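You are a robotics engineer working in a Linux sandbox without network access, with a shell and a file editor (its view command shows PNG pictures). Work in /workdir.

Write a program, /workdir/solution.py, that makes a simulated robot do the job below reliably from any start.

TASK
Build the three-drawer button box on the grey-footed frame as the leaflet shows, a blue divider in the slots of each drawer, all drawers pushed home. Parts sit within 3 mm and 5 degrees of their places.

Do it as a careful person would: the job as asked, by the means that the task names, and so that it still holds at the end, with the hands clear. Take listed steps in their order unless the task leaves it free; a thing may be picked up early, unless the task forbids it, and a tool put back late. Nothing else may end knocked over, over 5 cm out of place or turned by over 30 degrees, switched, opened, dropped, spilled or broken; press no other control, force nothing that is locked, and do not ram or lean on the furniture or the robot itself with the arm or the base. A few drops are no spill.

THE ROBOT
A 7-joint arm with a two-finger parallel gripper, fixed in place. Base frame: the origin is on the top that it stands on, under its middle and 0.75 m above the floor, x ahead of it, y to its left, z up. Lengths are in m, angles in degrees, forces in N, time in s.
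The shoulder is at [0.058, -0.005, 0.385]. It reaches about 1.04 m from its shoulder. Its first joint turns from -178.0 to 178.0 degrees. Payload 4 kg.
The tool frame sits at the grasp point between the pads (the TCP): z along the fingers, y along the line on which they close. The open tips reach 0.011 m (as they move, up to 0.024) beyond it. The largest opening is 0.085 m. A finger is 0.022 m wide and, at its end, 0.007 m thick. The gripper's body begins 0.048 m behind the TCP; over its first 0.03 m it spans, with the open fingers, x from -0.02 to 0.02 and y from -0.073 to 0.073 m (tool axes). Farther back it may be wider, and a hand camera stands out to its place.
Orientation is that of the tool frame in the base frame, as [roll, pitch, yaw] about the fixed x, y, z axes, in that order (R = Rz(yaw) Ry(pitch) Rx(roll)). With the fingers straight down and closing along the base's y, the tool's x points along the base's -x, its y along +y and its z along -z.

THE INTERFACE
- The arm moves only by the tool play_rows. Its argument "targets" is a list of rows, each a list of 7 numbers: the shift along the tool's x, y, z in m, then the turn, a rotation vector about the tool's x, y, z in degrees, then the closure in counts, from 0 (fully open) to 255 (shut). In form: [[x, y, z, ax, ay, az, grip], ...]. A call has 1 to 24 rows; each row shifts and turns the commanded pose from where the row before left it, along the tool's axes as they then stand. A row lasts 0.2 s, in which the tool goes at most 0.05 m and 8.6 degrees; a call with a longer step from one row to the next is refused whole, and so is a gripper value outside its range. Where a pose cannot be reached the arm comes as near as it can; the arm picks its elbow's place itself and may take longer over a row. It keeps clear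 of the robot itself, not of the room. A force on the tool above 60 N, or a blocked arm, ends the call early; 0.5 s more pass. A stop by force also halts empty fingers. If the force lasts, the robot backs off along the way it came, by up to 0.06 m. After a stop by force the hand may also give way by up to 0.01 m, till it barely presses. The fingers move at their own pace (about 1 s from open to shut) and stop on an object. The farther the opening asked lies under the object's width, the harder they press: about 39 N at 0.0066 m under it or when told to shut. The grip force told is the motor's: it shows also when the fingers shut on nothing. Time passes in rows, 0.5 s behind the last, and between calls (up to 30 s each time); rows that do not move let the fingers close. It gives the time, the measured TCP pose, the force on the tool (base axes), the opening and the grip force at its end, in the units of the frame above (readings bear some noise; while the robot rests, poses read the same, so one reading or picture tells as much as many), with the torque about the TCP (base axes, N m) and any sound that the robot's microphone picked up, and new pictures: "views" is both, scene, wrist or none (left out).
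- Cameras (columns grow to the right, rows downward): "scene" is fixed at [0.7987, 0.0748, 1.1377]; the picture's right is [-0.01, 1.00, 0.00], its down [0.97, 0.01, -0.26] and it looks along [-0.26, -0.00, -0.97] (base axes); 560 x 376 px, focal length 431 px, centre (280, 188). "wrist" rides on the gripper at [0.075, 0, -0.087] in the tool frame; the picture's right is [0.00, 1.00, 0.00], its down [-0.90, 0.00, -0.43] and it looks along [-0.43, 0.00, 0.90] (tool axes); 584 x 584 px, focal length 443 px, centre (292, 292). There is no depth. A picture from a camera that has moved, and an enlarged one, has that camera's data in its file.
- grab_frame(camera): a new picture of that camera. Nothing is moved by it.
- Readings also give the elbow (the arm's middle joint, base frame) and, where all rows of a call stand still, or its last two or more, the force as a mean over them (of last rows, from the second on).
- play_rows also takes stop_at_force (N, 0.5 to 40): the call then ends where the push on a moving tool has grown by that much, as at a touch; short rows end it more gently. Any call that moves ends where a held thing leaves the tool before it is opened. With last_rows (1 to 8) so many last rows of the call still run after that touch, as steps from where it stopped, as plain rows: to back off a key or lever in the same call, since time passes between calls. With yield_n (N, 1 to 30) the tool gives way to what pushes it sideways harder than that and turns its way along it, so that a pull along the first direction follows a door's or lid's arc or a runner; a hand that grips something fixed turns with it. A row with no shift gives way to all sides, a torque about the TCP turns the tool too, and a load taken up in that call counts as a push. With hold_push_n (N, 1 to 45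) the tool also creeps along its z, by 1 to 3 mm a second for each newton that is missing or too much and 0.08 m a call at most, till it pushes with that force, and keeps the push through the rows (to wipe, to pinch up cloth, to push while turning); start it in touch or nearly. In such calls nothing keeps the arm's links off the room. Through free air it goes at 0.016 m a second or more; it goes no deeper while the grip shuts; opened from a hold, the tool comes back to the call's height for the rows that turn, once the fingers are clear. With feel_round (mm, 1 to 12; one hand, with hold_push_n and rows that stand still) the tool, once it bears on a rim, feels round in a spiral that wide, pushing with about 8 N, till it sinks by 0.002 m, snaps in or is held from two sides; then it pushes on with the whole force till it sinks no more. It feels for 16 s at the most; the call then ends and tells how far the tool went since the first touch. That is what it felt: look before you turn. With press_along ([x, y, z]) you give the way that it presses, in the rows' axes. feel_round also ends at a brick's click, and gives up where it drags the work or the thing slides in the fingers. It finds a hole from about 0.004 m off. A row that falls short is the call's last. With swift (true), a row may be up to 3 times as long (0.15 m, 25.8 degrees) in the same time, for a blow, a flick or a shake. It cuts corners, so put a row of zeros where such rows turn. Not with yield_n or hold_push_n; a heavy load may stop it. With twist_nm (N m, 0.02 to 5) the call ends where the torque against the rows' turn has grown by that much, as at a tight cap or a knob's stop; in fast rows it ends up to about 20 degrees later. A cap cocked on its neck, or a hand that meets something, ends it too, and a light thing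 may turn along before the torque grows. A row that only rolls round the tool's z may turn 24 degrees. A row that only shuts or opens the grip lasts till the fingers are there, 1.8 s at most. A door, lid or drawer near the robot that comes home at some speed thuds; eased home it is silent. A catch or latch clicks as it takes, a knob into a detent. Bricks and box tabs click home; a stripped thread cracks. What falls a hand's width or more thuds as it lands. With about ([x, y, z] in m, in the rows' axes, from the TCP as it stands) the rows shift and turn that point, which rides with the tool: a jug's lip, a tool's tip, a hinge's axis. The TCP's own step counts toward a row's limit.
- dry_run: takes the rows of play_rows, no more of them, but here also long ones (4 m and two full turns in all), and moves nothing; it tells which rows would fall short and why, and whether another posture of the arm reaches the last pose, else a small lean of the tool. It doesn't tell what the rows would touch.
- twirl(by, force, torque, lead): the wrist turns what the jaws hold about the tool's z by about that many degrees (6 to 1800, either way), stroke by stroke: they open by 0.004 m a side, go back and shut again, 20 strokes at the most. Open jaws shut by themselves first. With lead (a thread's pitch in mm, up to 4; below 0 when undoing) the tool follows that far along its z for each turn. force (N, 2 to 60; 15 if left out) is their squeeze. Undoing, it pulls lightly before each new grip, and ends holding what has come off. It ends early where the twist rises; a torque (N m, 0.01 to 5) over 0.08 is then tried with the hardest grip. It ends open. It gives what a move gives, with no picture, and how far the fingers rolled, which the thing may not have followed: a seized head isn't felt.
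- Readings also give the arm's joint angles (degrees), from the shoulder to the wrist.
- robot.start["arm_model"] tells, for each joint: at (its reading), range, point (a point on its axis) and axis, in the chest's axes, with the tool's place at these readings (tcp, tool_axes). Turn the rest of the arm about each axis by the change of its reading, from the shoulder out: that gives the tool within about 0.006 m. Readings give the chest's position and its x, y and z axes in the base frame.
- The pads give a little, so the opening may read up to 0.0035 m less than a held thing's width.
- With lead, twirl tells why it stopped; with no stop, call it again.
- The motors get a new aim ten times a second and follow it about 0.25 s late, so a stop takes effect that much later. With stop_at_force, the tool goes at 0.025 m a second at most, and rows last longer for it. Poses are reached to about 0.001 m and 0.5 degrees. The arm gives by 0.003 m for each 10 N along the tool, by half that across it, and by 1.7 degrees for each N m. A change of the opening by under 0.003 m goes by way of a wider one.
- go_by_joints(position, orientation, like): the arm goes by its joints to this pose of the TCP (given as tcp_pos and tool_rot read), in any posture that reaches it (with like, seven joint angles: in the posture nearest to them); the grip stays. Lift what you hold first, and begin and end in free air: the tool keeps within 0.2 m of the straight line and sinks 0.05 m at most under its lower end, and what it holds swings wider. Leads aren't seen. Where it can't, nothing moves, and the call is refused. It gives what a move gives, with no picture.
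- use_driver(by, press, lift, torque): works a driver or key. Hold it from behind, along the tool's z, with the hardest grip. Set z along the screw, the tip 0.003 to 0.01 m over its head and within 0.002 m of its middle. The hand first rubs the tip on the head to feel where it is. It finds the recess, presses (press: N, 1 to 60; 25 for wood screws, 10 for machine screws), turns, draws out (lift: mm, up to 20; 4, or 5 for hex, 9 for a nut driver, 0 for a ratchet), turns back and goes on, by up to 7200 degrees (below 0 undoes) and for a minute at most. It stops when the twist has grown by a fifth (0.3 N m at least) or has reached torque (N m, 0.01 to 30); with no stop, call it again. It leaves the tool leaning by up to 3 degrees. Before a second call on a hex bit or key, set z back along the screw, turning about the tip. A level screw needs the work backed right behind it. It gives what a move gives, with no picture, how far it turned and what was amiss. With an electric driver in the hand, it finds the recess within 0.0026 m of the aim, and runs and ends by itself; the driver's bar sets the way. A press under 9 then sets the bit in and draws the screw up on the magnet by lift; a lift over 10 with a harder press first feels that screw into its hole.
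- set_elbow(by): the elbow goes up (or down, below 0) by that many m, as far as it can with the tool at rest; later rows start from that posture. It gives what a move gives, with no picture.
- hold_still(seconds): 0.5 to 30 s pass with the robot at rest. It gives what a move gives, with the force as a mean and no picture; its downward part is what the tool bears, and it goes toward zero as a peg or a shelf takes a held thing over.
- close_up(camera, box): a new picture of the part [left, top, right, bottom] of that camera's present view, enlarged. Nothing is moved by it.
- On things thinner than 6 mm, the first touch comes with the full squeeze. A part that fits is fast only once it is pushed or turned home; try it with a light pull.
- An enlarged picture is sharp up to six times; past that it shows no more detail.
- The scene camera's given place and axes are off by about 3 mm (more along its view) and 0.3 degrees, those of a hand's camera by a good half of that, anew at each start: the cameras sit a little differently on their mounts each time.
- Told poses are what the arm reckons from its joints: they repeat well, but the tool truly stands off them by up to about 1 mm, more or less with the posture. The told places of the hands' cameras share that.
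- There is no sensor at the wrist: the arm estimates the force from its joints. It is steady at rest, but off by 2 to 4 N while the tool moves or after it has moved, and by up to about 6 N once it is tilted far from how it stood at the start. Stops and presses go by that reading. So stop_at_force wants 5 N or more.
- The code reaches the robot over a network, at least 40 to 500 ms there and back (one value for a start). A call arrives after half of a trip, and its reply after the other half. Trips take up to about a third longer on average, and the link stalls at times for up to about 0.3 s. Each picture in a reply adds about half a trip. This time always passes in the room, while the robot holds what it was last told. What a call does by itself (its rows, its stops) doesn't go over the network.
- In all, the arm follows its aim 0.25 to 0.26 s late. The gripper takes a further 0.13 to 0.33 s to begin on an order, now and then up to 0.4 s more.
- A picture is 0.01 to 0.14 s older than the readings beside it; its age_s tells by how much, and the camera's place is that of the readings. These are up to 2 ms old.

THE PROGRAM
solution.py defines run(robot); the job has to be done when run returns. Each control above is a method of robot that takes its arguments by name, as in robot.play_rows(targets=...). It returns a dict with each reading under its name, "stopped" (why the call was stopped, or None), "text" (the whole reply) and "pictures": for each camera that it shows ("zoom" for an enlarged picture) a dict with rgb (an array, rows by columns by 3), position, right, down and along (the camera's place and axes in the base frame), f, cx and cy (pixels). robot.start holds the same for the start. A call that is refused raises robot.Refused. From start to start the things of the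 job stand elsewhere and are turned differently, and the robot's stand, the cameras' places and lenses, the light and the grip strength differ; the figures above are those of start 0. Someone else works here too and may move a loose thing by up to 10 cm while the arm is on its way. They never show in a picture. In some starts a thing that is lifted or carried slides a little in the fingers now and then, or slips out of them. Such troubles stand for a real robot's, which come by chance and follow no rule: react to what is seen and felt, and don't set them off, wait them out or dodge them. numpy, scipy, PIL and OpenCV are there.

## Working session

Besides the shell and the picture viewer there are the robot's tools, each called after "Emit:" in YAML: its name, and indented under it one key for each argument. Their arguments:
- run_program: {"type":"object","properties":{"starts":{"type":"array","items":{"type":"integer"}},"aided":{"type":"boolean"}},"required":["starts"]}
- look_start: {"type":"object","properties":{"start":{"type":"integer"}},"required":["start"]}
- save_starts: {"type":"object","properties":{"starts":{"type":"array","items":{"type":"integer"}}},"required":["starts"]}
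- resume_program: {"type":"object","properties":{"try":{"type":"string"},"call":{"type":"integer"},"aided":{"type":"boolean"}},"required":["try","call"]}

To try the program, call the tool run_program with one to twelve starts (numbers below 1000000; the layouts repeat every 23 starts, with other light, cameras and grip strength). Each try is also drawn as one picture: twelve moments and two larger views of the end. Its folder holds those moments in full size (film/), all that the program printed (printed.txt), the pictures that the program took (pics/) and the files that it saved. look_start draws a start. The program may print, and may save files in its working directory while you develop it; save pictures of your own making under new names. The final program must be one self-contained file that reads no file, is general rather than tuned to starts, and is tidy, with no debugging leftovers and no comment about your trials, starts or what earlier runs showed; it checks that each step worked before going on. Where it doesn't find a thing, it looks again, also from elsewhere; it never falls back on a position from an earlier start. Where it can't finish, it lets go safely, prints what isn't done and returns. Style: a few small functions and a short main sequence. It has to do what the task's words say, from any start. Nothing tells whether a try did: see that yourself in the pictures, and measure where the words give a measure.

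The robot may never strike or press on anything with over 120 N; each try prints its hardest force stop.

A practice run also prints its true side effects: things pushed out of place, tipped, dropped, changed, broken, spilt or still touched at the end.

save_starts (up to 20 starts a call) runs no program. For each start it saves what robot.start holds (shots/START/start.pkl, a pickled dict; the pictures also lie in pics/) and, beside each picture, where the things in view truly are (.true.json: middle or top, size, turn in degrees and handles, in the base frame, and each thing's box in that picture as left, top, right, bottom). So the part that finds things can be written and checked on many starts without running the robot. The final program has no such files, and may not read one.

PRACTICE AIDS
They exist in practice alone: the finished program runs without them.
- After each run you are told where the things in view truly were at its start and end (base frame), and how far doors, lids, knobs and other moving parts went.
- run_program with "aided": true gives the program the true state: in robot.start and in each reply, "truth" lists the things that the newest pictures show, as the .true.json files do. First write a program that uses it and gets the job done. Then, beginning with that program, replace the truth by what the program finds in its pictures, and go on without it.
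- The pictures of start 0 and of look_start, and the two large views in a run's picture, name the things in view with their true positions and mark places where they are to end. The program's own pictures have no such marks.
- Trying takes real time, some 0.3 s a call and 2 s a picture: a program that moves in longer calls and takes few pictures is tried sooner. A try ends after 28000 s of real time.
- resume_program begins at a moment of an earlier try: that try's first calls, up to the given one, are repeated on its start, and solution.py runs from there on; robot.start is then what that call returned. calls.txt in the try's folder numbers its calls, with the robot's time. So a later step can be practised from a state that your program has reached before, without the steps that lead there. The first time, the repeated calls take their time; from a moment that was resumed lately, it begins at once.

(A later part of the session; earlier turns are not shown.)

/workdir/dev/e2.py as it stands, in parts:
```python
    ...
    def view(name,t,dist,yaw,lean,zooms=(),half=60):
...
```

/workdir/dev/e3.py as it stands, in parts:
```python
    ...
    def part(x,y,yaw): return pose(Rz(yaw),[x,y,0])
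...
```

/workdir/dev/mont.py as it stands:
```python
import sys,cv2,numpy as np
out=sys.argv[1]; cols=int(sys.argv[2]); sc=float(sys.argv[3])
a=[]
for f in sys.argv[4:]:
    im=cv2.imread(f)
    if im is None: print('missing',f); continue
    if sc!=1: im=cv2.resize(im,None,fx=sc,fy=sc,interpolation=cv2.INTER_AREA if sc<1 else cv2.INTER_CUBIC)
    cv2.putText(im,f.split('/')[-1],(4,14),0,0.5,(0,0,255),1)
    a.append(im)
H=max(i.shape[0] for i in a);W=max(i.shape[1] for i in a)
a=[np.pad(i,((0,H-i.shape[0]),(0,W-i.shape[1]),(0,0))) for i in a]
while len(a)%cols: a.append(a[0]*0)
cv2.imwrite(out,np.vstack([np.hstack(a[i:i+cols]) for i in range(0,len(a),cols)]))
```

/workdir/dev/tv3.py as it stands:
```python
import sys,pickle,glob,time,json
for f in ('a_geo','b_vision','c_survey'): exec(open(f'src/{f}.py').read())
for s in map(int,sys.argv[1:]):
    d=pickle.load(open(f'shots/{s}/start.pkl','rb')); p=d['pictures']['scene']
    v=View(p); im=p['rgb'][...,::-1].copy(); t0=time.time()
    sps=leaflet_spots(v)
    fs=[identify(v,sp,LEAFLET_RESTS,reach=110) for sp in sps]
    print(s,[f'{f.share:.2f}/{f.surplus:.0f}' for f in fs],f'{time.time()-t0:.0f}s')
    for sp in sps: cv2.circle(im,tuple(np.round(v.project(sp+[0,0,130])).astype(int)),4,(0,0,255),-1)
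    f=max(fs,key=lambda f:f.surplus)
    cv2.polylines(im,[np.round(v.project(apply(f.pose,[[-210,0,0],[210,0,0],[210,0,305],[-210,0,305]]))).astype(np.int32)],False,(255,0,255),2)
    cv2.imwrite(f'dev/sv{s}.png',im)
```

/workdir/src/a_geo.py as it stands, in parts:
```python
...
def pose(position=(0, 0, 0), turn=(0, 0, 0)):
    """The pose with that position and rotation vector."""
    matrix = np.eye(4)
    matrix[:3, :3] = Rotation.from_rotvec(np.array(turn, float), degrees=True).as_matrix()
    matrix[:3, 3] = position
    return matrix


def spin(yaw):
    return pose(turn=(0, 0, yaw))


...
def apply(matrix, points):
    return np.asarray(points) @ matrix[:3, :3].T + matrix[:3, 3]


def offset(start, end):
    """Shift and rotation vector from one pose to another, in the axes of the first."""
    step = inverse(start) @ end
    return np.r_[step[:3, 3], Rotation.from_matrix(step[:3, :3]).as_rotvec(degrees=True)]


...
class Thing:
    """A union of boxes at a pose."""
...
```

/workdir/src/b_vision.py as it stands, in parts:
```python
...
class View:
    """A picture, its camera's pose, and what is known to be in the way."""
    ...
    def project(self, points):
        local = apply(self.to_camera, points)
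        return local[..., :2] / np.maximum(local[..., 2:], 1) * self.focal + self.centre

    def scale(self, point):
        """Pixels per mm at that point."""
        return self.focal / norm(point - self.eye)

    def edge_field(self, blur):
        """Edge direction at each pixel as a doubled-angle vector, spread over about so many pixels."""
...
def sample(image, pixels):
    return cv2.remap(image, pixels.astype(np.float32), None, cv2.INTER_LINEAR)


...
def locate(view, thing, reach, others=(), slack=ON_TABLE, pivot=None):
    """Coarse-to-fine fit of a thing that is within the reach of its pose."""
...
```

View /workdir/dev/a.png

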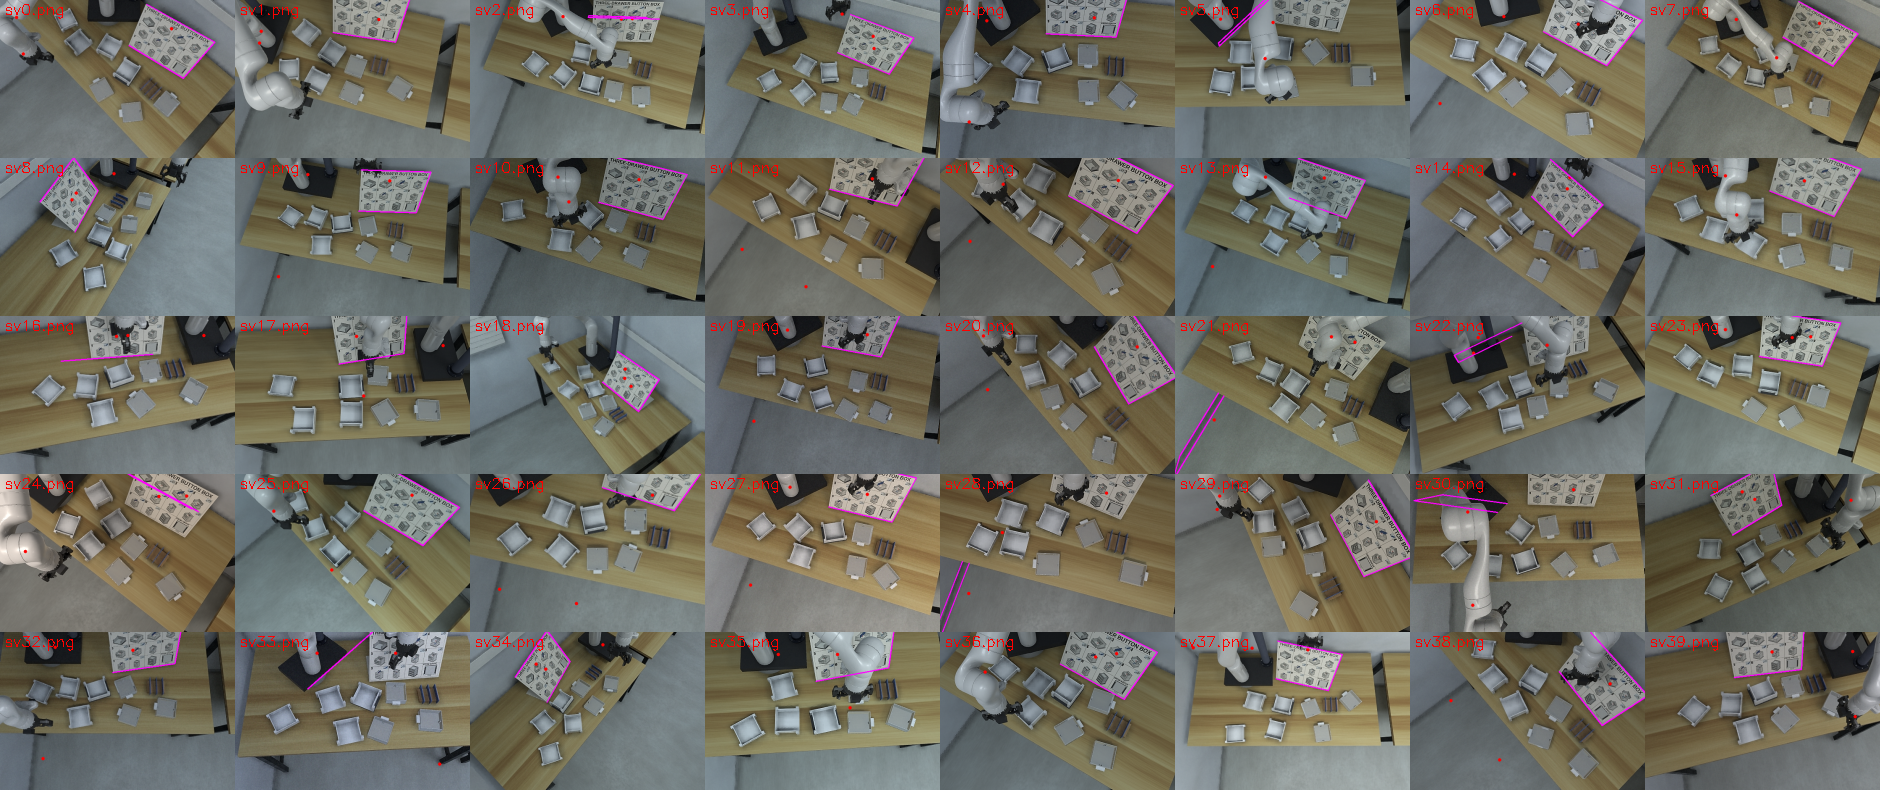

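```bash
cd /workdir; cat > src/c_survey.py <<'E'

# ---------------------------------------------------------------- finding things on the table

CELL = 8
GRID = np.stack(np.meshgrid(np.arange(-500, 1200, CELL), np.arange(-900, 1100, CELL), [0.0]), -1)[:, :, 0]
RESTS = {'frame': pose(), 'base': pose((0, 0, 8)), 'tray': pose(), 'drawer': pose(), 'divider': pose((0, 0, 6)),
         'leaflet': pose((0, -76, 0), (-30, 0, 0))}


def materials(view):
    """Per pixel: how much it looks like wood, like something grey, like something blue, and like an edge."""
    yellow = view.image[..., 1]
    level = cv2.threshold(np.clip(128 + 128 * yellow, 0, 255).astype(np.uint8), 0, 1, cv2.THRESH_OTSU)[0] / 128 - 1
    blue = np.clip(np.median(yellow[yellow < level]) - yellow - 0.1, 0, 0.3)
    maps = np.dstack([yellow >= level, yellow < level, blue, norm(view.edge_field(1), axis=2)]).astype(np.float32)
    return cv2.GaussianBlur(maps, (0, 0), 0.4 * CELL * view.scale(view.eye * [1, 1, 0]))


def table_maps(view, height):
    """The materials as they lie on a level plane at that height."""
    return cv2.split(sample(materials(view), view.project(GRID + [0, 0, height])))


def around(cells, inner, outer):
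    """Mean of a map over a ring about each cell."""
    steps = np.arange(-(outer // CELL), outer // CELL + 1) * CELL
    radius = np.hypot(steps, steps[:, None])
    kernel = ((radius >= inner) & (radius <= outer)).astype(np.float32)
    return abs(cv2.filter2D(cells, -1, kernel / kernel.sum(), borderType=cv2.BORDER_CONSTANT))


def peaks(score, least, count):
    top = (score >= cv2.dilate(score, np.ones((13, 13)))) & (score > least)
    return list(GRID[top][np.argsort(-score[top])[:count]])


def box_spots(view):
    wood, grey, _, edges = table_maps(view, 25)
    return peaks(around(grey, 0, 56) ** 3 * around(wood, 80, 112) * around(edges, 40, 72) ** 0.5, 0.04, 16)


def divider_spots(view):
    wood, _, blue, _ = table_maps(view, 25)
    return peaks(around(blue, 0, 56) * around(wood, 0, 96), 0.0005, 4)


def find_leaflet(view):
    """The leaning sheet: print within its outline and wood along its foot and sides."""
    _, grey, _, edges = table_maps(view, 130)
    spots = peaks(around(grey * edges, 0, 136) * around(grey, 0, 136) ** 2, 0, 3)
    cells = np.vstack([GRID[::2, ::2][norm(GRID[::2, ::2] - spot, axis=2) < 200] for spot in spots])[:, None]
    wood, grey, _, edges = cv2.split(materials(view))
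    printed = cv2.GaussianBlur(grey * edges, (0, 0), 20 * view.scale(spots[0]))
    inside = [(x, 0, z) for x in np.linspace(-195, 195, 9) for z in np.linspace(15, 290, 7)]
    outside = [(x, 0, -15) for x in range(-200, 201, 40)] + [(x, 0, z) for x in (-225, 225) for z in range(15, 200, 40)]
    best = []
    for yaw in range(0, 360, 5):
        rest = spin(yaw) @ RESTS['leaflet']
        ray = view.eye - cells[:, 0]
        facing = abs(ray @ rest[:3, 1]) / norm(ray, axis=1)
        score = facing * (sample(printed - 0.1 * grey - wood, view.project(cells + apply(rest, inside))).sum(1)
                          + sample(0.5 * wood - printed, view.project(cells + apply(rest, outside))).sum(1))
        best.append((score.max(), pose(cells[score.argmax(), 0]) @ rest))
    return locate(view, Thing('leaflet', max(best, key=lambda pair: pair[0])[1]), (24, 24, 0, 0, 0, 6))

E
sed -i 's/^    sps=leaflet_spots(v)/    sps=[]/; s/fs=\[identify.*/fs=[find_leaflet(v)]/' dev/tv3.py
python3 dev/tv3.py $(seq 0 19) > /tmp/a.txt & python3 dev/tv3.py $(seq 20 39) > /tmp/b.txt; wait; cat /tmp/a.txt /tmp/b.txt | tr '\n' ' '; python3 dev/mont.py dev/a.png 8 0.42 $(for i in $(seq 0 39); do echo dev/sv$i.png; done)
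```

```text
0 ['0.90/104'] 1s 1 ['1.00/62'] 1s 2 ['0.72/43'] 0s 3 ['1.00/128'] 1s 4 ['0.91/60'] 1s 5 ['0.80/33'] 0s 6 ['0.78/54'] 1s 7 ['0.83/88'] 1s 8 ['1.00/144'] 1s 9 ['0.94/132'] 1s 10 ['0.96/122'] 1s 11 ['0.96/70'] 1s 12 ['0.84/71'] 1s 13 ['0.87/93'] 1s 14 ['0.95/134'] 1s 15 ['0.99/80'] 1s 16 ['1.00/78'] 1s 17 ['0.85/60'] 1s 18 ['1.00/148'] 1s 19 ['1.00/75'] 1s 20 ['0.94/115'] 1s 21 ['0.77/56'] 1s 22 ['0.81/62'] 0s 23 ['1.00/111'] 1s 24 ['0.86/68'] 1s 25 ['0.85/78'] 1s 26 ['0.87/41'] 1s 27 ['1.00/85'] 1s 28 ['0.84/38'] 1s 29 ['1.00/136'] 1s 30 ['0.80/44'] 1s 31 ['0.86/89'] 0s 32 ['0.99/78'] 1s 33 ['1.00/85'] 1s 34 ['1.00/142'] 1s 35 ['0.85/59'] 1s 36 ['0.88/85'] 1s 37 ['0.97/122'] 1s 38 ['0.86/103'] 1s 39 ['1.00/80'] 1s 
```

View /workdir/dev/a.png

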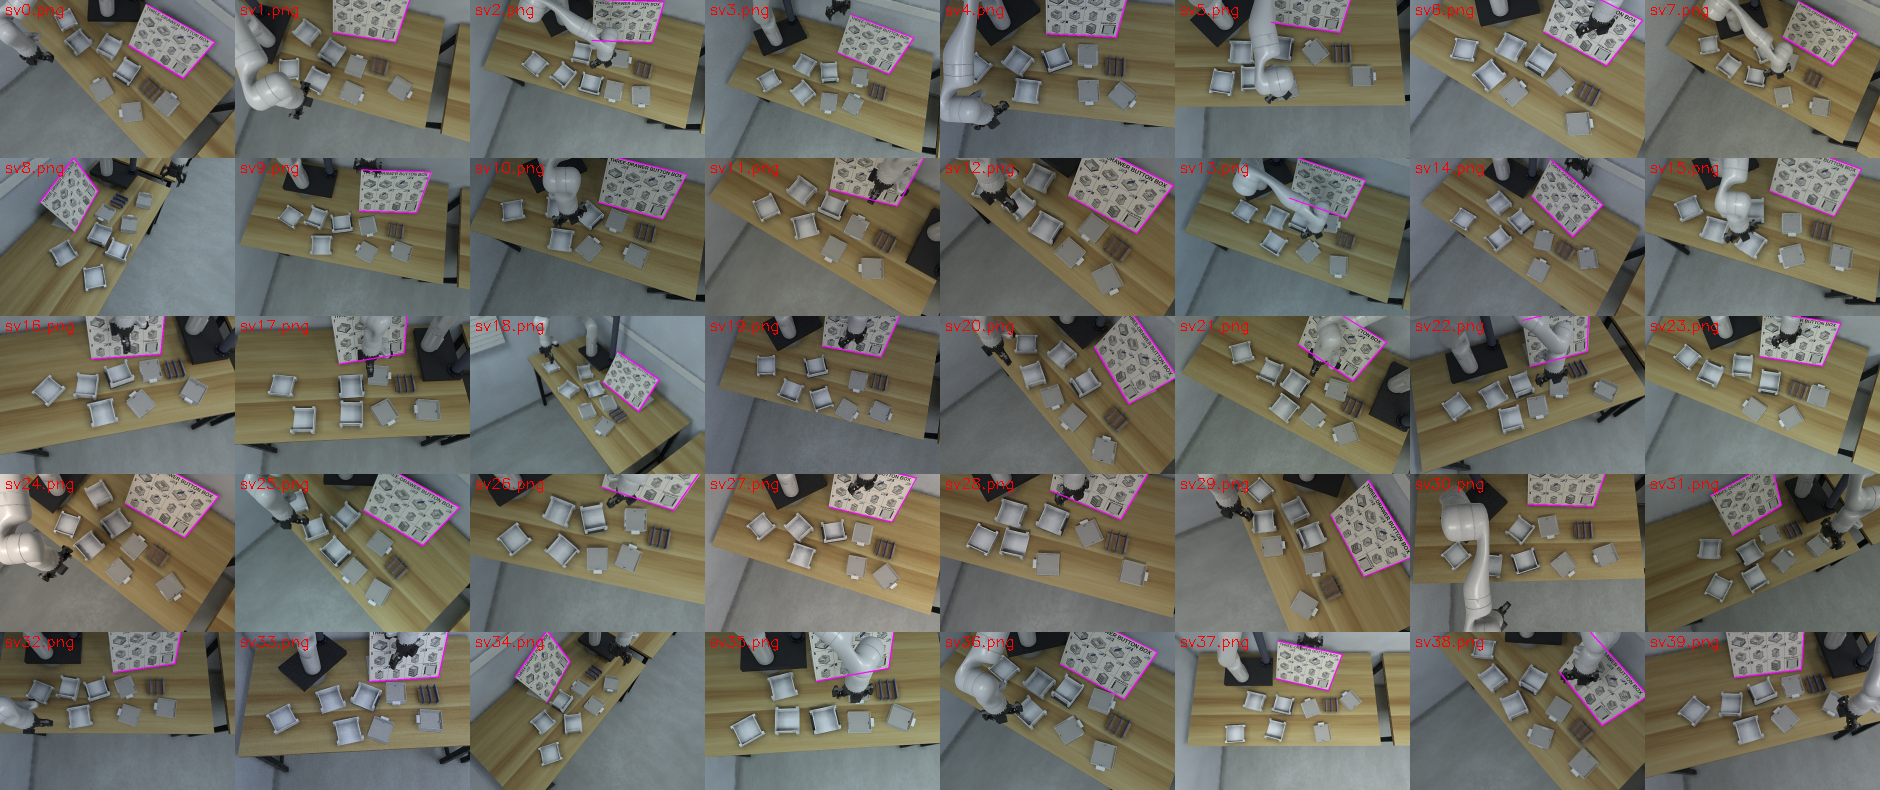

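```bash
cd /workdir; cat > dev/tv4.py <<'E'
import sys,pickle,glob,time,json
for f in ('a_geo','b_vision','c_survey'): exec(open(f'src/{f}.py').read())
ims=[]
for s in range(0,40):
    d=pickle.load(open(f'shots/{s}/start.pkl','rb')); p=d['pictures']['scene']
    tr=json.load(open(f'shots/{s}/pics/000_scene.true.json'))['things']
    v=View(p); y=v.image[...,1]
    level = cv2.threshold(np.clip(128 + 128 * y, 0, 255).astype(np.uint8), 0, 1, cv2.THRESH_OTSU)[0] / 128 - 1
    lf=[t for t in tr if 'leaf' in t['name']]
    pv=''
    if lf:
        c=np.array(lf[0]['centre'])*1000; R=spin(lf[0]['yaw'])
        pts=apply(pose((c[0],c[1],0))@R@pose((0,-96.5,0),(-30,0,0)),[(x,0,z) for x in range(-190,190,10) for z in range(10,200,10)])
        pv=np.round(np.percentile(sample(y,v.project(pts)[None]),[50,80]),2)
    print(s,f'{level:.2f} grey {np.median(y[y<level]):.2f} wood',np.round(np.percentile(y[y>level],[5,20,50]),2),pv)
    if s in(13,2,24,18): cv2.imwrite(f'dev/sv{s}.png',(materials(v)[...,[1,0,3]]*255).astype(np.uint8))
E
python3 dev/tv4.py | paste - - ; python3 dev/mont.py dev/a.png 2 1 dev/sv{13,2,24,18}.png
```

```text
0 0.16 grey -0.04 wood [0.27 0.32 0.37] 	1 0.17 grey -0.02 wood [0.28 0.33 0.38] 
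2 0.15 grey -0.04 wood [0.25 0.31 0.36] [0.02 0.03]	3 0.15 grey -0.05 wood [0.26 0.31 0.36] [0.02 0.02]
4 0.10 grey -0.09 wood [0.22 0.26 0.31] 	5 0.12 grey -0.06 wood [0.24 0.29 0.33] 
6 0.13 grey -0.06 wood [0.26 0.3  0.35] [-0.  0.]	7 0.24 grey 0.05 wood [0.34 0.4  0.45] 
8 0.10 grey -0.09 wood [0.22 0.27 0.31] 	9 0.14 grey -0.06 wood [0.25 0.3  0.35] [0.   0.01]
10 0.12 grey -0.07 wood [0.25 0.29 0.33] 	11 0.23 grey 0.05 wood [0.36 0.4  0.44] [0.1  0.11]
12 0.21 grey 0.02 wood [0.33 0.37 0.41] 	13 0.09 grey -0.11 wood [0.2  0.25 0.29] [-0.05 -0.04]
14 0.13 grey -0.07 wood [0.25 0.3  0.34] [0.   0.01]	15 0.16 grey -0.03 wood [0.28 0.33 0.37] 
16 0.14 grey -0.05 wood [0.27 0.31 0.35] [0.   0.01]	17 0.14 grey -0.05 wood [0.27 0.31 0.35] [-0.02  0.01]
18 0.12 grey -0.08 wood [0.22 0.29 0.33] 	19 0.12 grey -0.07 wood [0.24 0.29 0.34] [-0.01  0.  ]
20 0.18 grey -0.01 wood [0.29 0.35 0.4 ] 	21 0.20 grey 0.01 wood [0.33 0.37 0.41] [0.05 0.07]
22 0.14 grey -0.04 wood [0.25 0.31 0.35] 	23 0.17 grey -0.03 wood [0.29 0.33 0.38] [0.03 0.04]
24 0.26 grey 0.07 wood [0.37 0.42 0.46] 	25 0.12 grey -0.07 wood [0.24 0.28 0.34] 
26 0.15 grey -0.04 wood [0.27 0.31 0.36] [0.   0.03]	27 0.23 grey 0.03 wood [0.35 0.39 0.44] [0.09 0.1 ]
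28 0.20 grey -0.00 wood [0.32 0.36 0.4 ] [0.05 0.06]	29 0.21 grey 0.02 wood [0.34 0.38 0.43] 
30 0.21 grey 0.02 wood [0.32 0.37 0.42] 	31 0.20 grey 0.01 wood [0.31 0.36 0.4 ] 
32 0.11 grey -0.08 wood [0.21 0.27 0.32] 	33 0.08 grey -0.11 wood [0.2  0.25 0.29] [-0.06 -0.05]
34 0.13 grey -0.06 wood [0.25 0.3  0.34] 	35 0.13 grey -0.06 wood [0.26 0.3  0.34] [-0.05 -0.  ]
36 0.12 grey -0.07 wood [0.25 0.29 0.34] 	37 0.17 grey -0.02 wood [0.28 0.33 0.39] [0.04 0.04]
38 0.14 grey -0.05 wood [0.26 0.31 0.36] [0.01 0.02]	39 0.16 grey -0.03 wood [0.28 0.33 0.36] 
```

View /workdir/dev/a.png

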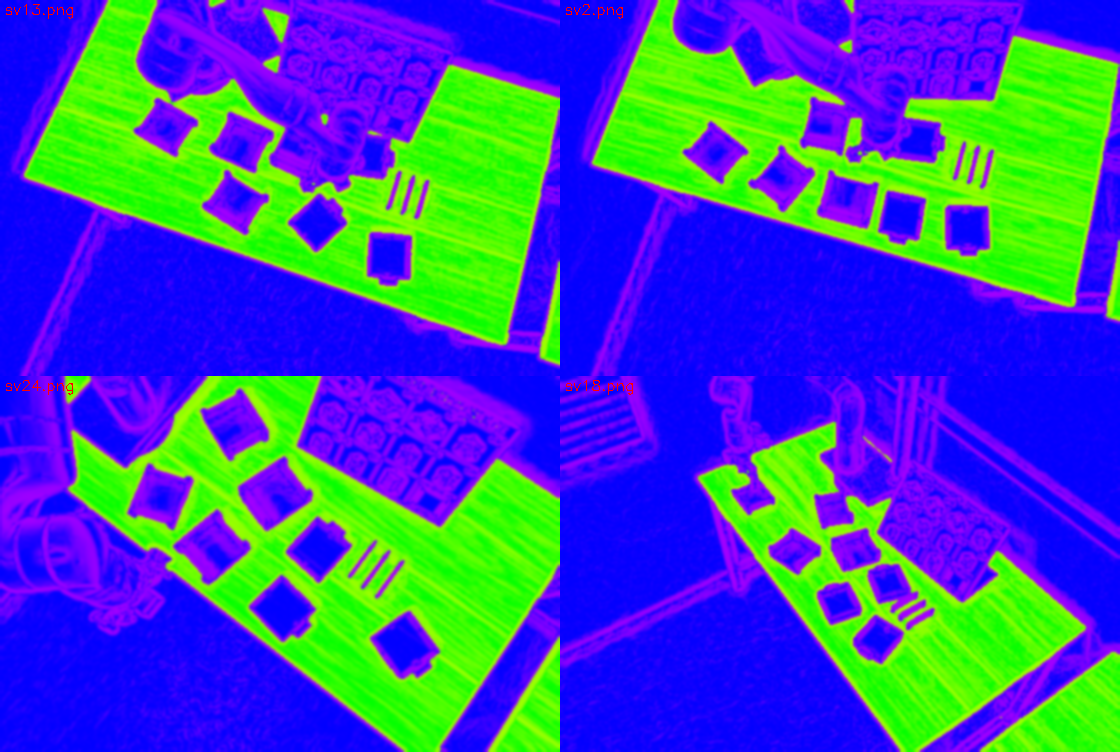

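```bash
cd /workdir; cat > dev/tv5.py <<'E'
import sys,pickle,glob,time,json
for f in ('a_geo','b_vision'): exec(open(f'src/{f}.py').read())
np.set_printoptions(suppress=True,precision=2,linewidth=200)
M=pose((75,0,-87),(0,-25.487,0))@spin(90)
print(np.round(M,4).tolist())
def go(p,r,n):
    T=pose(1000*np.array(r['tcp_pos'])); T[:3,:3]=Rotation.from_euler('xyz',r['tool_rot'],degrees=True).as_matrix()
    C=inverse(View(p).to_camera)
    o=offset(T@M,C); R=(T@M)[:3,:3]
    print(n,'cam',o,'base',R@o[:3],R@o[3:],p['f'])
for f in sorted(glob.glob('runs/005_start0/[gt]*.pkl')):
    d=pickle.load(open(f,'rb')); go(d['pic'],d['r'],f[-6:-4])
print(d['pic']['right'],d['pic']['position'])
for s in range(12):
    d=pickle.load(open(f'shots/{s}/start.pkl','rb')); go(d['pictures']['wrist'],d,s)
E
python3 dev/tv5.py; grep -h -i -A3 "dry_run\|set_elbow" runs/00*/calls.txt | head; grep -h -i "short\|reach" runs/00*/printed.txt | cut -c1-420 | head -12
```

```text
[[0.0, -0.9027, -0.4303, 75.0], [1.0, 0.0, 0.0, 0.0], [0.0, -0.4303, 0.9027, -87.0], [0.0, 0.0, 0.0, 1.0]]
g0 cam [-0.03 -1.43 -0.77 -0.04 -0.04  0.07] base [-1.22  0.77  0.75] [-0.05 -0.01 -0.07] 442.6
g1 cam [-0.52 -0.75 -1.98 -0.05 -0.02  0.05] base [-1.57  0.4   1.46] [-0.02 -0.04 -0.05] 442.6
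g2 cam [ 1.51  0.3  -1.48  0.01 -0.1   0.02] base [-1.47  0.51  1.46] [-0.05 -0.06 -0.06] 442.6
g3 cam [ 0.35  1.57 -0.25  0.02 -0.    0.04] base [-1.28  0.42  0.9 ] [-0.02 -0.01 -0.03] 442.6
g4 cam [-1.4   0.78 -0.88 -0.06 -0.03  0.06] base [-1.35  0.48  1.13] [-0.05  0.03 -0.06] 442.6
g5 cam [ 1.2  -0.59 -1.43  0.05 -0.07  0.03] base [-1.54  0.89  0.81] [-0.05  0.04 -0.06] 442.6
t0 cam [-0.96  0.61 -1.24 -0.08  0.08  0.08] base [-0.98  0.57  1.25] [-0.11  0.03 -0.08] 442.6
t1 cam [-1.21  1.07 -0.64 -0.14  0.07  0.06] base [-1.18  0.75  1.04] [-0.14  0.08 -0.02] 442.6
t2 cam [-1.47 -0.52 -1.02 -0.08 -0.13 -0.02] base [-1.72  0.11  0.7 ] [-0.13  0.07 -0.04] 442.6
t3 cam [ 1.29 -0.23 -1.84  0.02 -0.08 -0.03] base [-1.48  0.67  1.57] [-0.09 -0.03 -0.01] 442.6
t4 cam [ 0.87  1.87 -0.58  0.15 -0.04  0.03] base [-1.45  0.86  1.33] [-0.12 -0.09 -0.04] 442.6
[-0.88 -0.47  0.  ] [ 0.12 -0.37  0.21]
0 cam [ 0.8  -0.99 -1.76 -0.04 -0.08 -0.05] base [-1.65  0.8   1.17] [-0.09 -0.04  0.01] 442.6
1 cam [-1.25  1.5  -0.48  0.03  0.01 -0.  ] base [ 1.15 -1.25  1.07] [0.01 0.03 0.01] 442.6
2 cam [ 1.4   0.92 -0.78  0.13 -0.09  0.12] base [0.5 1.4 1.1] [-0.03  0.13 -0.15] 442.6
3 cam [ 1.43  1.15 -0.56  0.04 -0.08  0.01] base [0.8  1.43 1.  ] [-0.06  0.04 -0.05] 442.6
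4 cam [ 0.9   0.92 -0.78 -0.04  0.02 -0.04] base [0.5 0.9 1.1] [ 0.   -0.04  0.05] 442.6
5 cam [-1.47 -0.38 -1.07  0.17  0.04 -0.09] base [-0.8  -1.47  0.8 ] [-0.    0.17  0.1 ] 442.6
6 cam [-1.1  -0.61 -1.73  0.04 -0.06 -0.12] base [-1.3 -1.1  1.3] [-0.1   0.04  0.08] 442.6
7 cam [-1.27  0.56 -0.95  0.08  0.06 -0.06] base [ 0.1  -1.27  1.1 ] [0.02 0.08 0.08] 442.6
8 cam [ 0.35 -0.7  -1.55  0.01 -0.06  0.06] base [-1.3   0.35  1.1 ] [-0.03  0.01 -0.08] 442.6
9 cam [-0.4   1.19 -0.29 -0.09  0.01 -0.09] base [ 0.95 -0.4   0.77] [-0.03 -0.09  0.09] 442.6
10 cam [ 0.85 -0.48 -1.56  0.08 -0.16  0.03] base [-1.1   0.85  1.2 ] [-0.13  0.08 -0.09] 442.6
11 cam [ 0.85  1.48 -0.65  0.01 -0.07 -0.02] base [1.05 0.85 1.23] [-0.07  0.01 -0.01] 442.6
```

```bash
cd /workdir; cat > src/a_geo.py <<'E'
"""Builds the three-drawer button box. Lengths are in mm, angles in degrees, poses are 4x4 matrices."""
import functools
import itertools

import cv2
import numpy as np
from numpy.linalg import inv, norm
from scipy.spatial.transform import Rotation


class Trouble(Exception):
    """A step did not go as planned."""


# ---------------------------------------------------------------- geometry

def pose(position=(0, 0, 0), turn=(0, 0, 0)):
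    """The pose with that position and rotation vector."""
    matrix = np.eye(4)
    matrix[:3, :3] = Rotation.from_rotvec(np.array(turn, float), degrees=True).as_matrix()
    matrix[:3, 3] = position
    return matrix


def spin(yaw):
    return pose(turn=(0, 0, yaw))


def moved(matrix, shift):
    result = matrix.copy()
    result[:3, 3] += shift
    return result


def raised(matrix, height):
    return moved(matrix, (0, 0, height))


def apply(matrix, points):
    return np.asarray(points) @ matrix[:3, :3].T + matrix[:3, 3]


def offset(start, end):
    """Shift and rotation vector from one pose to another, in the axes of the first."""
    step = inv(start) @ end
    return np.r_[step[:3, 3], Rotation.from_matrix(step[:3, :3]).as_rotvec(degrees=True)]


def heading(vector):
    return np.degrees(np.arctan2(vector[1], vector[0]))


def wrap(angle):
    return (angle + 180) % 360 - 180


def block(x, y, z, mirror=''):
    """Boxes as [low corner, high corner]: the given one and its mirror images along the named axes."""
    signs = itertools.product(*[(1, -1) if axis in mirror else (1,) for axis in 'xyz'])
    return [np.sort(np.array([x, y, z], float).T * sign, axis=0) for sign in signs]


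def carcass(height):
    return (block((56, 70), (46, 60), (0, height), 'xy') + block((56, 60), (-46, 46), (0, height), 'x')
            + block((-56, 56), (57, 60), (0, height)) + block((-56, 56), (-60, 57), (0, 4)))


# Each shape has its origin in the middle of its underside and its front toward -y.
SHAPES = {
    'frame': carcass(50),
    'base': carcass(50) + block((-74, 74), (-60, 64), (-8, 0)),
    'tray': carcass(26) + block((-56, 56), (-60, -57), (4, 26)),
    'drawer': (block((52, 55), (-58, 58), (0, 43), 'x') + block((-52, 52), (55, 58), (0, 43), 'y')
               + block((-52, 52), (-55, 55), (0, 3)) + block((1.8, 4.7), (49, 55), (3, 30), 'xy')
               + block((-22, 22), (-73, -58), (28.5, 31.5)) + block((-22, 22), (-76, -73), (15, 31.5))),
    'divider': block((-1.6, 1.6), (-54.3, 54.3), (3, 38)) + block((-1.6, 1.6), (-51.3, 51.3), (0, 3)),
    'rack': block((-55, 55), (-40, 40), (0, 18)),
    'leaflet': block((-210, 210), (0, 1), (0, 305)),
    'stand': block((-95, 125), (-130, 227), (0, 105)) + block((-105, -5), (122, 222), (0, 1200)),
}
PEGS = block((60, 66), (50, 56), (50, 58), 'xy')


@functools.cache
def edge_points(kind):
    """Points on the edges of a shape, and the direction of the edge at each."""
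    boxes, spacing = np.array(SHAPES[kind]), {'divider': 2, 'leaflet': 8}.get(kind, 4)
    points, axes = [], []
    for corners, axis in itertools.product(boxes, range(3)):
        length = corners[1, axis] - corners[0, axis]
        count = int(length // spacing) or int(length > 2.5)
        for u, v, k in itertools.product((0, 1), (0, 1), range(count)):
            points.append(corners[0] + np.roll([(k + 0.5) / count, u, v], axis) * (corners[1] - corners[0]))
            axes.append(axis)
    points, axes, unit = np.array(points), np.array(axes), np.eye(3)
    filled = 0
    for u, v in itertools.product((0.1, -0.1), repeat=2):
        probe = (points + u * unit[(axes + 1) % 3] + v * unit[(axes + 2) % 3])[:, None]
        filled = filled + ((probe > boxes[:, 0]) & (probe < boxes[:, 1])).all(2).any(1)
    return points[filled % 2 == 1], unit[axes[filled % 2 == 1]]


class Thing:
    """A union of boxes at a pose."""

    def __init__(self, kind, where, boxes=None):
        self.kind, self.pose = kind, where
        self.boxes = np.array(SHAPES[kind] + PEGS * (kind in ('frame', 'base')) if boxes is None else boxes)

    def at(self, where):
        return Thing(self.kind, where, self.boxes)

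    def grown(self, margin):
        return Thing(self.kind, self.pose, self.boxes + np.array([[-1], [1]]) * margin)

    @property
    def middle(self):
        return apply(self.pose, (self.boxes.min((0, 1)) + self.boxes.max((0, 1))) / 2)

    def error(self, where):
        """How far its worst corner is from where it would be at that pose."""
        corners = self.boxes.reshape(-1, 3)
        return norm(apply(self.pose, corners) - apply(where, corners), axis=1).max()

    def hides(self, points, eye):
        """Which of the points it hides from the eye."""
        local = inv(self.pose)
        start = apply(local, points)[:, None]
        ray = apply(local, eye) - start + 1e-9
        low, high = (self.boxes[:, 0] + 0.1 - start) / ray, (self.boxes[:, 1] - 0.1 - start) / ray
        enter, leave = np.minimum(low, high).max(2), np.maximum(low, high).min(2)
        return ((enter < leave) & (leave > 0) & (enter < 1)).any(1)

    def gap(self, others):
        """Least clearance to the other things, by separating axes; below 0 where they overlap."""
        least, mine = np.inf, self.pose[:3, :3].T
        for other in others:
            theirs = other.pose[:3, :3].T
            axes = np.vstack([mine, theirs, np.cross(mine[:, None], theirs).reshape(9, 3)])
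            size = norm(axes, axis=1, keepdims=True)
            axes = (axes / (size + 1e-9))[size[:, 0] > 0.02]
            (a, span_a), (b, span_b) = self.shadows(axes), other.shadows(axes)
            least = min(least, (abs(a[:, None] - b) - span_a[:, None] - span_b).max(2).min())
        return least

    def shadows(self, axes):
        """Middle and half length of each box along each of the axes."""
        low, high = self.boxes[:, 0], self.boxes[:, 1]
        return apply(self.pose, (low + high) / 2) @ axes.T, (high - low) / 2 @ abs(axes @ self.pose[:3, :3]).T

E
cat > src/b_vision.py <<'E'

# ---------------------------------------------------------------- fitting shapes to pictures

RESTING = np.array([50, 50, 2, 0.3, 0.3, 50])       # how far a fit may stray from its guess, per axis
FREE = np.full(6, 5.0)
GOOD = 0.65                                         # share of a thing's edge points that a sound fit matches


def sample(image, pixels):
    return cv2.remap(image, pixels.astype(np.float32), None, cv2.INTER_LINEAR)


class Camera:
    """A camera at a pose, with the things known to be in its way."""

    def __init__(self, picture, where, blockers=()):
        self.eye, self.to_camera, self.blockers = where[:3, 3], inv(where), list(blockers)
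        self.focal, self.centre = picture['f'], np.array([picture['cx'], picture['cy']]) - 0.5
        self.size = np.array(picture['rgb'].shape[1::-1])

    def project(self, points):
        local = apply(self.to_camera, points)
        return local[..., :2] / np.maximum(local[..., 2:], 1) * self.focal + self.centre

    def scale(self, point):
        """Pixels per mm at that point."""
        return self.focal / norm(point - self.eye)

    def sight(self, thing, pivot, others=(), stride=1):
        """The thing's visible edge points: pixels, normals, and pixel motion per mm and degree about the pivot."""
        points, directions = (part[::stride] for part in edge_points(thing.kind))
        points, directions = apply(thing.pose, points), directions @ thing.pose[:3, :3].T
        pixels = self.project(points)
        seen = ((pixels > 4) & (pixels < self.size - 5)).all(1)
        for blocker in (thing, *self.blockers, *others):
            seen[seen] = ~blocker.hides(points[seen], self.eye)
        points, pixels = points[seen], pixels[seen]
        along = self.project(points + 0.1 * directions[seen]) - pixels
        normals = along[:, ::-1] * [-1, 1] / (norm(along, axis=1, keepdims=True) + 1e-9)
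        axes = pivot[:3, :3].T
        moves = [*axes, *(np.radians(np.cross(axis, points - pivot[:3, 3])) for axis in axes)]
        return pixels, normals, np.stack([(self.project(points + 0.01 * m) - pixels) / 0.01 for m in moves], 2)


class View(Camera):
    """A camera with its picture, held as brightness and yellowness."""

    def __init__(self, picture, where, blockers=()):
        super().__init__(picture, where, blockers)
        red, green, blue = cv2.split(cv2.GaussianBlur(np.log(picture['rgb'].astype(np.float32) + 12), (0, 0), 0.7))
        self.image, self.fields = np.dstack([(red + green + blue) / 3, (red + green) / 2 - blue]), {}

    def edge_field(self, blur):
        """Edge direction at each pixel as a doubled-angle vector, spread over about so many pixels."""
        level = max(0, round(2 * np.log2(blur / 0.7)))
        if level not in self.fields:
            dx, dy = (cv2.Sobel(self.image, -1, *order) / 8 for order in ((1, 0), (0, 1)))
            field = np.dstack([(dx * dx - dy * dy).sum(2), (2 * dx * dy).sum(2)])
            field /= norm(field, axis=2, keepdims=True) + 0.025 ** 2
            field = cv2.GaussianBlur(field, (0, 0), 0.7 * 2 ** (level / 2))
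            self.fields[level] = field / (norm(field, axis=2, keepdims=True) + 0.7 * 2 ** (-level / 3))
        return self.fields[level]

    def nearest_edges(self, pixels, normals, reach):
        """Distance along each normal to the nearest clear edge in the picture, and its contrast."""
        steps = np.arange(-reach - 1.5, reach + 1.51, 0.5)
        line = pixels[:, None] + steps[:, None] * normals[:, None]
        profile = sum(sample(self.image, line + k * normals[:, None, ::-1] * [-1, 1]) for k in (-1.5, 0, 1.5)) / 3
        slope = norm(profile[:, 2:] - profile[:, :-2], axis=2)
        before, here, after, steps = slope[:, :-2], slope[:, 1:-1], slope[:, 2:], steps[2:-2]
        merit = ((here > before) & (here >= after)) * np.minimum(here, 0.06) * np.exp(-1.4 * (steps / reach) ** 2)
        best = np.arange(len(pixels)), merit.argmax(1)
        fine = 0.25 * (before - after)[best] / np.minimum((before - 2 * here + after)[best], -1e-9)
        return steps[best[1]] + np.clip(fine, -0.5, 0.5), here[best] * (merit[best] > 0)


def shifted(thing, pivot, motion):
    return thing.at(pivot @ pose(motion[:3], motion[3:]) @ inv(pivot) @ thing.pose)


def strides(thing, step):
    """Shifts and turns that move the thing's edges by about that step."""
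    return step * np.repeat([1, 120 / np.ptp(thing.boxes, (0, 1)).max()], 3)


def scan(view, thing, pivot, reach, step, others=()):
    """Tries a grid of motions about the pivot; gives the best score and its match."""
    pixels, normals, motion = view.sight(thing, pivot, others, 3 if step > 3 else 1)
    if len(pixels) < 8:
        return 0, thing
    counts = np.round(reach / strides(thing, step) + 0.3).astype(int)
    grid = np.array(list(itertools.product(*[np.arange(-n, n + 1) for n in counts]))) * strides(thing, step)
    tried = pixels + (grid @ motion.reshape(-1, 6).T).reshape(len(grid), -1, 2)
    wanted = np.c_[normals[:, 0] ** 2 - normals[:, 1] ** 2, 2 * normals[:, 0] * normals[:, 1]]
    field = view.edge_field(0.6 * step * view.scale(thing.middle))
    scores = sample(field, tried).reshape(len(grid), -1) @ wanted.ravel() / (len(pixels) + 8)
    return scores.max(), shifted(thing, pivot, grid[scores.argmax()])


def polish(view, thing, pivot, slack, others=()):
    """Fits all six axes to the nearest edges; the result tells its share and surplus of matched edge points."""
    total = np.zeros(6)
    for reach in (4, 3, 3, 2.5, 2.5, 2, 2, 2):
        fitted = shifted(thing, pivot, total)
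        pixels, normals, motion = view.sight(fitted, pivot, others)
        if len(pixels) < 25:
            fitted.share, fitted.surplus = 0, -np.inf
            return fitted
        miss, contrast = view.nearest_edges(pixels, normals, reach)
        weight = np.clip(contrast / 0.04 - 0.25, 0, 1) / (1 + (3 * miss / reach) ** 2) ** 2
        rate = np.einsum('ni,nij->nj', normals, motion)
        total += np.linalg.solve(rate.T * weight @ rate + np.diag(slack ** -2),
                                 rate.T @ (weight * miss) - total / slack ** 2)
    fitted.share = np.mean((abs(miss) < 1) & (contrast > 0.015))
    fitted.surplus = (fitted.share - 0.45) * len(pixels)
    return fitted


def locate(view, thing, reach, others=(), slack=RESTING, pivot=None):
    """Coarse-to-fine fit of a thing that is within that reach (three shifts, three turns) of its pose."""
    reach, step = np.array(reach, float), max(reach) / 4
    pivot = pose(thing.middle) if pivot is None else pivot
    finest = max(0.5, 1.2 / view.scale(thing.middle))
    while step > 1.2 * finest:
        thing = scan(view, thing, pivot, reach, step, others)[1]
        reach, step = np.minimum(reach, strides(thing, 1.5 * step)), step / 2.5
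    return polish(view, scan(view, thing, pivot, reach, finest, others)[1], pivot, slack, others)


def identify(view, spot, rests, others=(), reach=30):
    """The best fit near a spot on the table among things at rest, each tried at every yaw."""
    fits, step = [], min(reach / 7, 6)
    for thing in rests:
        turned = [thing.at(pose((*spot[:2], 0), (0, 0, yaw)) @ thing.pose) for yaw in range(0, 360, 15)]
        found = [scan(view, t, pose(t.middle), (reach, reach, 0, 0, 0, 6), step, others) for t in turned]
        found.sort(key=lambda pair: -pair[0])
        fits += [locate(view, t, strides(t, 2 * step) * [1, 1, 0, 0, 0, 1], others) for _, t in found[:4]]
    return max(fits, key=lambda t: t.surplus)

E
python3 - <<'E'
s=open('/workdir/src/c_survey.py').read()
s=s.replace("facing = abs(ray @ rest[:3, 1]) / norm(ray, axis=1)","facing = np.clip(-ray @ rest[:3, 1] / norm(ray, axis=1), 0, 1)")
open('/workdir/src/c_survey.py','w').write(s)
E
cat > src/d_arm.py <<'E'

# ---------------------------------------------------------------- the arm

SHOULDER = np.array([58, -5, 385.0])
UPPER_ARM, FOREARM, WRIST = 420.8, 314.4, 309.5
MOUNT = pose((75, 0, -87), (0, -25.49, 0)) @ spin(90)       # the wrist camera in the tool frame
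AJAR, SHUT = 200, 255                                       # closures; ajar is 18 mm
STILL = np.zeros(6)


def pointing(position, direction, lean=0):
    """Fingers down, the camera side facing that direction, and the fingertips leaning toward it."""
    return pose(position, (0, 0, direction)) @ pose(turn=(180, 0, 0)) @ pose(turn=(0, lean, 0))


def hand(tool, width=18, inner=None):
    """The gripper, its camera and the wrist at that tool pose and opening."""
    half = width / 2
    inner = half if inner is None else inner
    return Thing('hand', tool, block((-11, 11), (inner, half + 15), (-16, 24), 'y')
                 + block((-20, 20), (inner, half + 34), (-38, -16), 'y')
                 + block((-20, 20), (inner, max(64, half + 34)), (-56, -38), 'y') + block((-20, 20), (-64, 64), (-95, -56))
                 + block((-56, 40), (-45, 45), (-360, -90)) + block((40, 102), (-45, 45), (-170, -90))
                 + block((40, 102), (-22, 22), (-90, -78)))


def wrist_of(tool):
    """From the shoulder to the middle of the wrist."""
    return apply(tool, (0, 0, -WRIST)) - SHOULDER


def facing_of(tool):
    return heading(tool[:3, 1]) + 90


def posture(tool):
    """Roughly the joint angles that reach a tool pose with the elbow up."""
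    wrist = wrist_of(tool)
    span, bearing = np.clip(norm(wrist), 200, 730), heading(wrist)
    elbow = np.arccos((span ** 2 - UPPER_ARM ** 2 - FOREARM ** 2) / (2 * UPPER_ARM * FOREARM))
    shoulder = np.arccos(wrist[2] / norm(wrist)) - np.arcsin(FOREARM * np.sin(elbow) / span)
    fingers = (spin(-bearing) @ tool)[:3, 2]
    bend = wrap(np.degrees(np.arctan2(fingers[0], fingers[2]) - shoulder - elbow))
    return np.array([bearing, np.degrees(shoulder), 0, np.degrees(elbow), 0, bend, wrap(facing_of(tool) - bearing)])


def strain(tool):
    """How near a tool pose is to the arm's limits; infinite where it is beyond them."""
    span, joints, lean = norm(wrist_of(tool)), posture(tool), np.degrees(np.arccos(min(1, -tool[2, 2])))
    room = np.array([(span - 262) / 60, (724 - span) / 50, (105 - abs(joints[5])) / 20,
                     (158 - lean / 2 - abs(joints[6])) / 35])
    return np.inf if room.min() < 0 else 2 * (np.clip(1 - room, 0, 1) ** 2).sum()


def within_reach(tool):
    """The tool pose, moved toward or away from the shoulder as far as the arm needs."""
    wrist = wrist_of(tool)
    radius = np.sqrt(max(np.clip(norm(wrist), 262, 724) ** 2 - wrist[2] ** 2, 0))
    return moved(tool, (*(wrist[:2] * (radius / norm(wrist[:2]) - 1)), 0))


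def route(start, end):
    """Tool poses along a straight line, turning the way round that the last joint allows."""
    first, last = posture(start), posture(end)
    turn = last[6] - first[6] + wrap(last[0] - first[0])
    tilt = offset(spin(turn) @ start, end)[3:]
    shift = end[:3, 3] - start[:3, 3]
    count = int(max(norm(shift) / 36, np.hypot(turn, norm(tilt)) / 7.5)) + 1
    return [pose(start[:3, 3] + s * shift, (0, 0, s * turn)) @ moved(start, -start[:3, 3]) @ pose(turn=s * tilt)
            for s in np.arange(count + 1) / count]


class Arm:
    """The robot's controls, with its newest readings."""

    def __init__(self, robot):
        self.robot, self.closure, self.lens = robot, 0, robot.start['pictures']['wrist']
        self.note(robot.start)

    def note(self, reply):
        self.tool = pose(1000 * np.array(reply['tcp_pos']))
        self.tool[:3, :3] = Rotation.from_euler('xyz', reply['tool_rot'], degrees=True).as_matrix()
        self.width, self.joints = 1000 * reply['gripper_width'], np.array(reply['joint angles'])
        return reply

    def play(self, rows, **options):
        """Runs rows of shift and turn; gives the last reply, whose 'stopped' tells of an early end."""
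        for first in range(0, len(rows), 24):
            targets = [[*map(float, row / [1000, 1000, 1000, 1, 1, 1]), self.closure] for row in rows[first:first + 24]]
            reply = self.note(self.robot.play_rows(targets=targets, **options))
            if reply['stopped']:
                break
        return reply

    def rows(self, poses, step):
        """Rows through the poses; a pose given twice makes a pause."""
        rows = []
        for start, end in zip([self.tool, *poses], poses):
            way = offset(start, end)
            count = int(max(norm(way[:3]) / step, norm(way[3:]) / min(8, step))) + 1
            stops = [start @ pose(way[:3] * k / count, way[3:] * k / count) for k in range(count + 1)]
            rows += [offset(a, b) for a, b in zip(stops, stops[1:])]
        return rows

    def follow(self, *poses, step=45):
        stopped = self.play(self.rows(poses, step) + [STILL])['stopped']
        if stopped:
            raise Trouble(stopped)

    def settle(self, goal):
        """Takes out what is left of the way to a near goal."""
        for _ in range(3):
            if abs(offset(self.tool, goal) / [2, 2, 3, 1, 1, 1]).max() > 0.12:
                self.follow(goal, goal)

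    def ease(self, goal, step=2.5, force=6):
        """Moves gently toward the goal and stops at a touch; gives how far short it ended."""
        self.play(self.rows([goal], step) + [STILL], stop_at_force=force)
        return norm(offset(self.tool, goal)[:3])

    def grip(self, closure):
        self.closure = closure
        self.play([STILL])

    def swing(self, goal):
        """Goes by the joints, high in free air, and ends with the elbow up and the wrist unwound."""
        try:
            self.note(self.robot.go_by_joints(
                position=(goal[:3, 3] / 1000).tolist(), like=posture(goal).tolist(),
                orientation=Rotation.from_matrix(goal[:3, :3]).as_euler('xyz', degrees=True).tolist()))
        except self.robot.Refused:
            self.follow(*map(within_reach, route(self.tool, goal)))

    def view(self, camera, box=None):
        """A new picture, or an enlarged part of one."""
        if box is None:
            picture = self.play([STILL], views=camera)['pictures'][camera]
        else:
            picture = self.robot.close_up(camera=camera, box=box)['pictures']['zoom']
        where = self.tool @ MOUNT
        if camera == 'scene':
            where = pose(1000 * np.asarray(picture['position']))
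            axes = np.array([picture['right'], picture['down'], picture['along']])
            where[:3, :3] = Rotation.from_matrix(axes.T).as_matrix()
        return View(picture, where, [hand(self.tool, self.width)])

E
python3 - <<'E'
import pickle,glob
for f in sorted(glob.glob('/workdir/runs/006_start0/*.pkl'))[:6]:
    p=pickle.load(open(f,'rb'))['pic']; print(f[-9:],{k:(v.shape if k=='rgb' else v) for k,v in p.items()})
p=pickle.load(open('/workdir/runs/008_start0/div_scene.pkl','rb'))['pic']; print({k:(v.shape if k=='rgb' else v) for k,v in p.items()})
E
```

```text
t0/d6.pkl {'position': array([ 0.5004, -0.0709,  0.1773]), 'right': array([-0.5137,  0.8579,  0.0027]), 'down': array([0.7755, 0.4631, 0.4292]), 'along': array([ 0.367 ,  0.2226, -0.9032]), 'f': 442.6, 'cx': 292.0, 'cy': 292.0, 'age_s': 0.031, 'rgb': (584, 584, 3)}
/d6_0.pkl {'position': array([ 0.5008, -0.0701,  0.1768]), 'right': array([-0.5141,  0.8577,  0.0019]), 'down': array([0.7747, 0.4634, 0.4301]), 'along': array([ 0.368 ,  0.2226, -0.9027]), 'f': 2153.8, 'cx': 311.5, 'cy': 919.8, 'age_s': 0.035, 'rgb': (584, 584, 3)}
/d6_1.pkl {'position': array([ 0.5007, -0.07  ,  0.1767]), 'right': array([-0.5144,  0.8576,  0.0017]), 'down': array([0.7746, 0.4638, 0.4299]), 'along': array([ 0.3679,  0.2225, -0.9028]), 'f': 2153.8, 'cx': 306.6, 'cy': -326.1, 'age_s': 0.028, 'rgb': (584, 584, 3)}
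t0/d7.pkl {'position': array([0.6481, 0.0187, 0.1612]), 'right': array([ 0.5185, -0.8551, -0.0026]), 'down': array([-0.693 , -0.422 ,  0.5845]), 'along': array([-0.5009, -0.3013, -0.8114]), 'f': 442.6, 'cx': 292.0, 'cy': 292.0, 'age_s': 0.038, 'rgb': (584, 584, 3)}
/d7_0.pkl {'position': array([0.6482, 0.0185, 0.1615]), 'right': array([ 0.5183, -0.8552, -0.0019]), 'down': array([-0.6938, -0.4219,  0.5837]), 'along': array([-0.4999, -0.3012, -0.812 ]), 'f': 2153.8, 'cx': 282.3, 'cy': -146.0, 'age_s': 0.032, 'rgb': (584, 584, 3)}
/d7_1.pkl {'position': array([0.6481, 0.0185, 0.1617]), 'right': array([ 0.5183, -0.8552, -0.0018]), 'down': array([-0.694 , -0.4219,  0.5835]), 'along': array([-0.4997, -0.3011, -0.8122]), 'f': 2153.8, 'cx': 267.7, 'cy': 1090.1, 'age_s': 0.025, 'rgb': (584, 584, 3)}
{'position': array([0.7987, 0.0748, 1.1377]), 'right': array([-0.0099,  1.    ,  0.    ]), 'down': array([ 0.966 ,  0.0095, -0.2583]), 'along': array([-0.2583, -0.0025, -0.9661]), 'f': 1621.9, 'cx': -50.9, 'cy': 146.6, 'age_s': 0.033, 'rgb': (376, 560, 3)}
```

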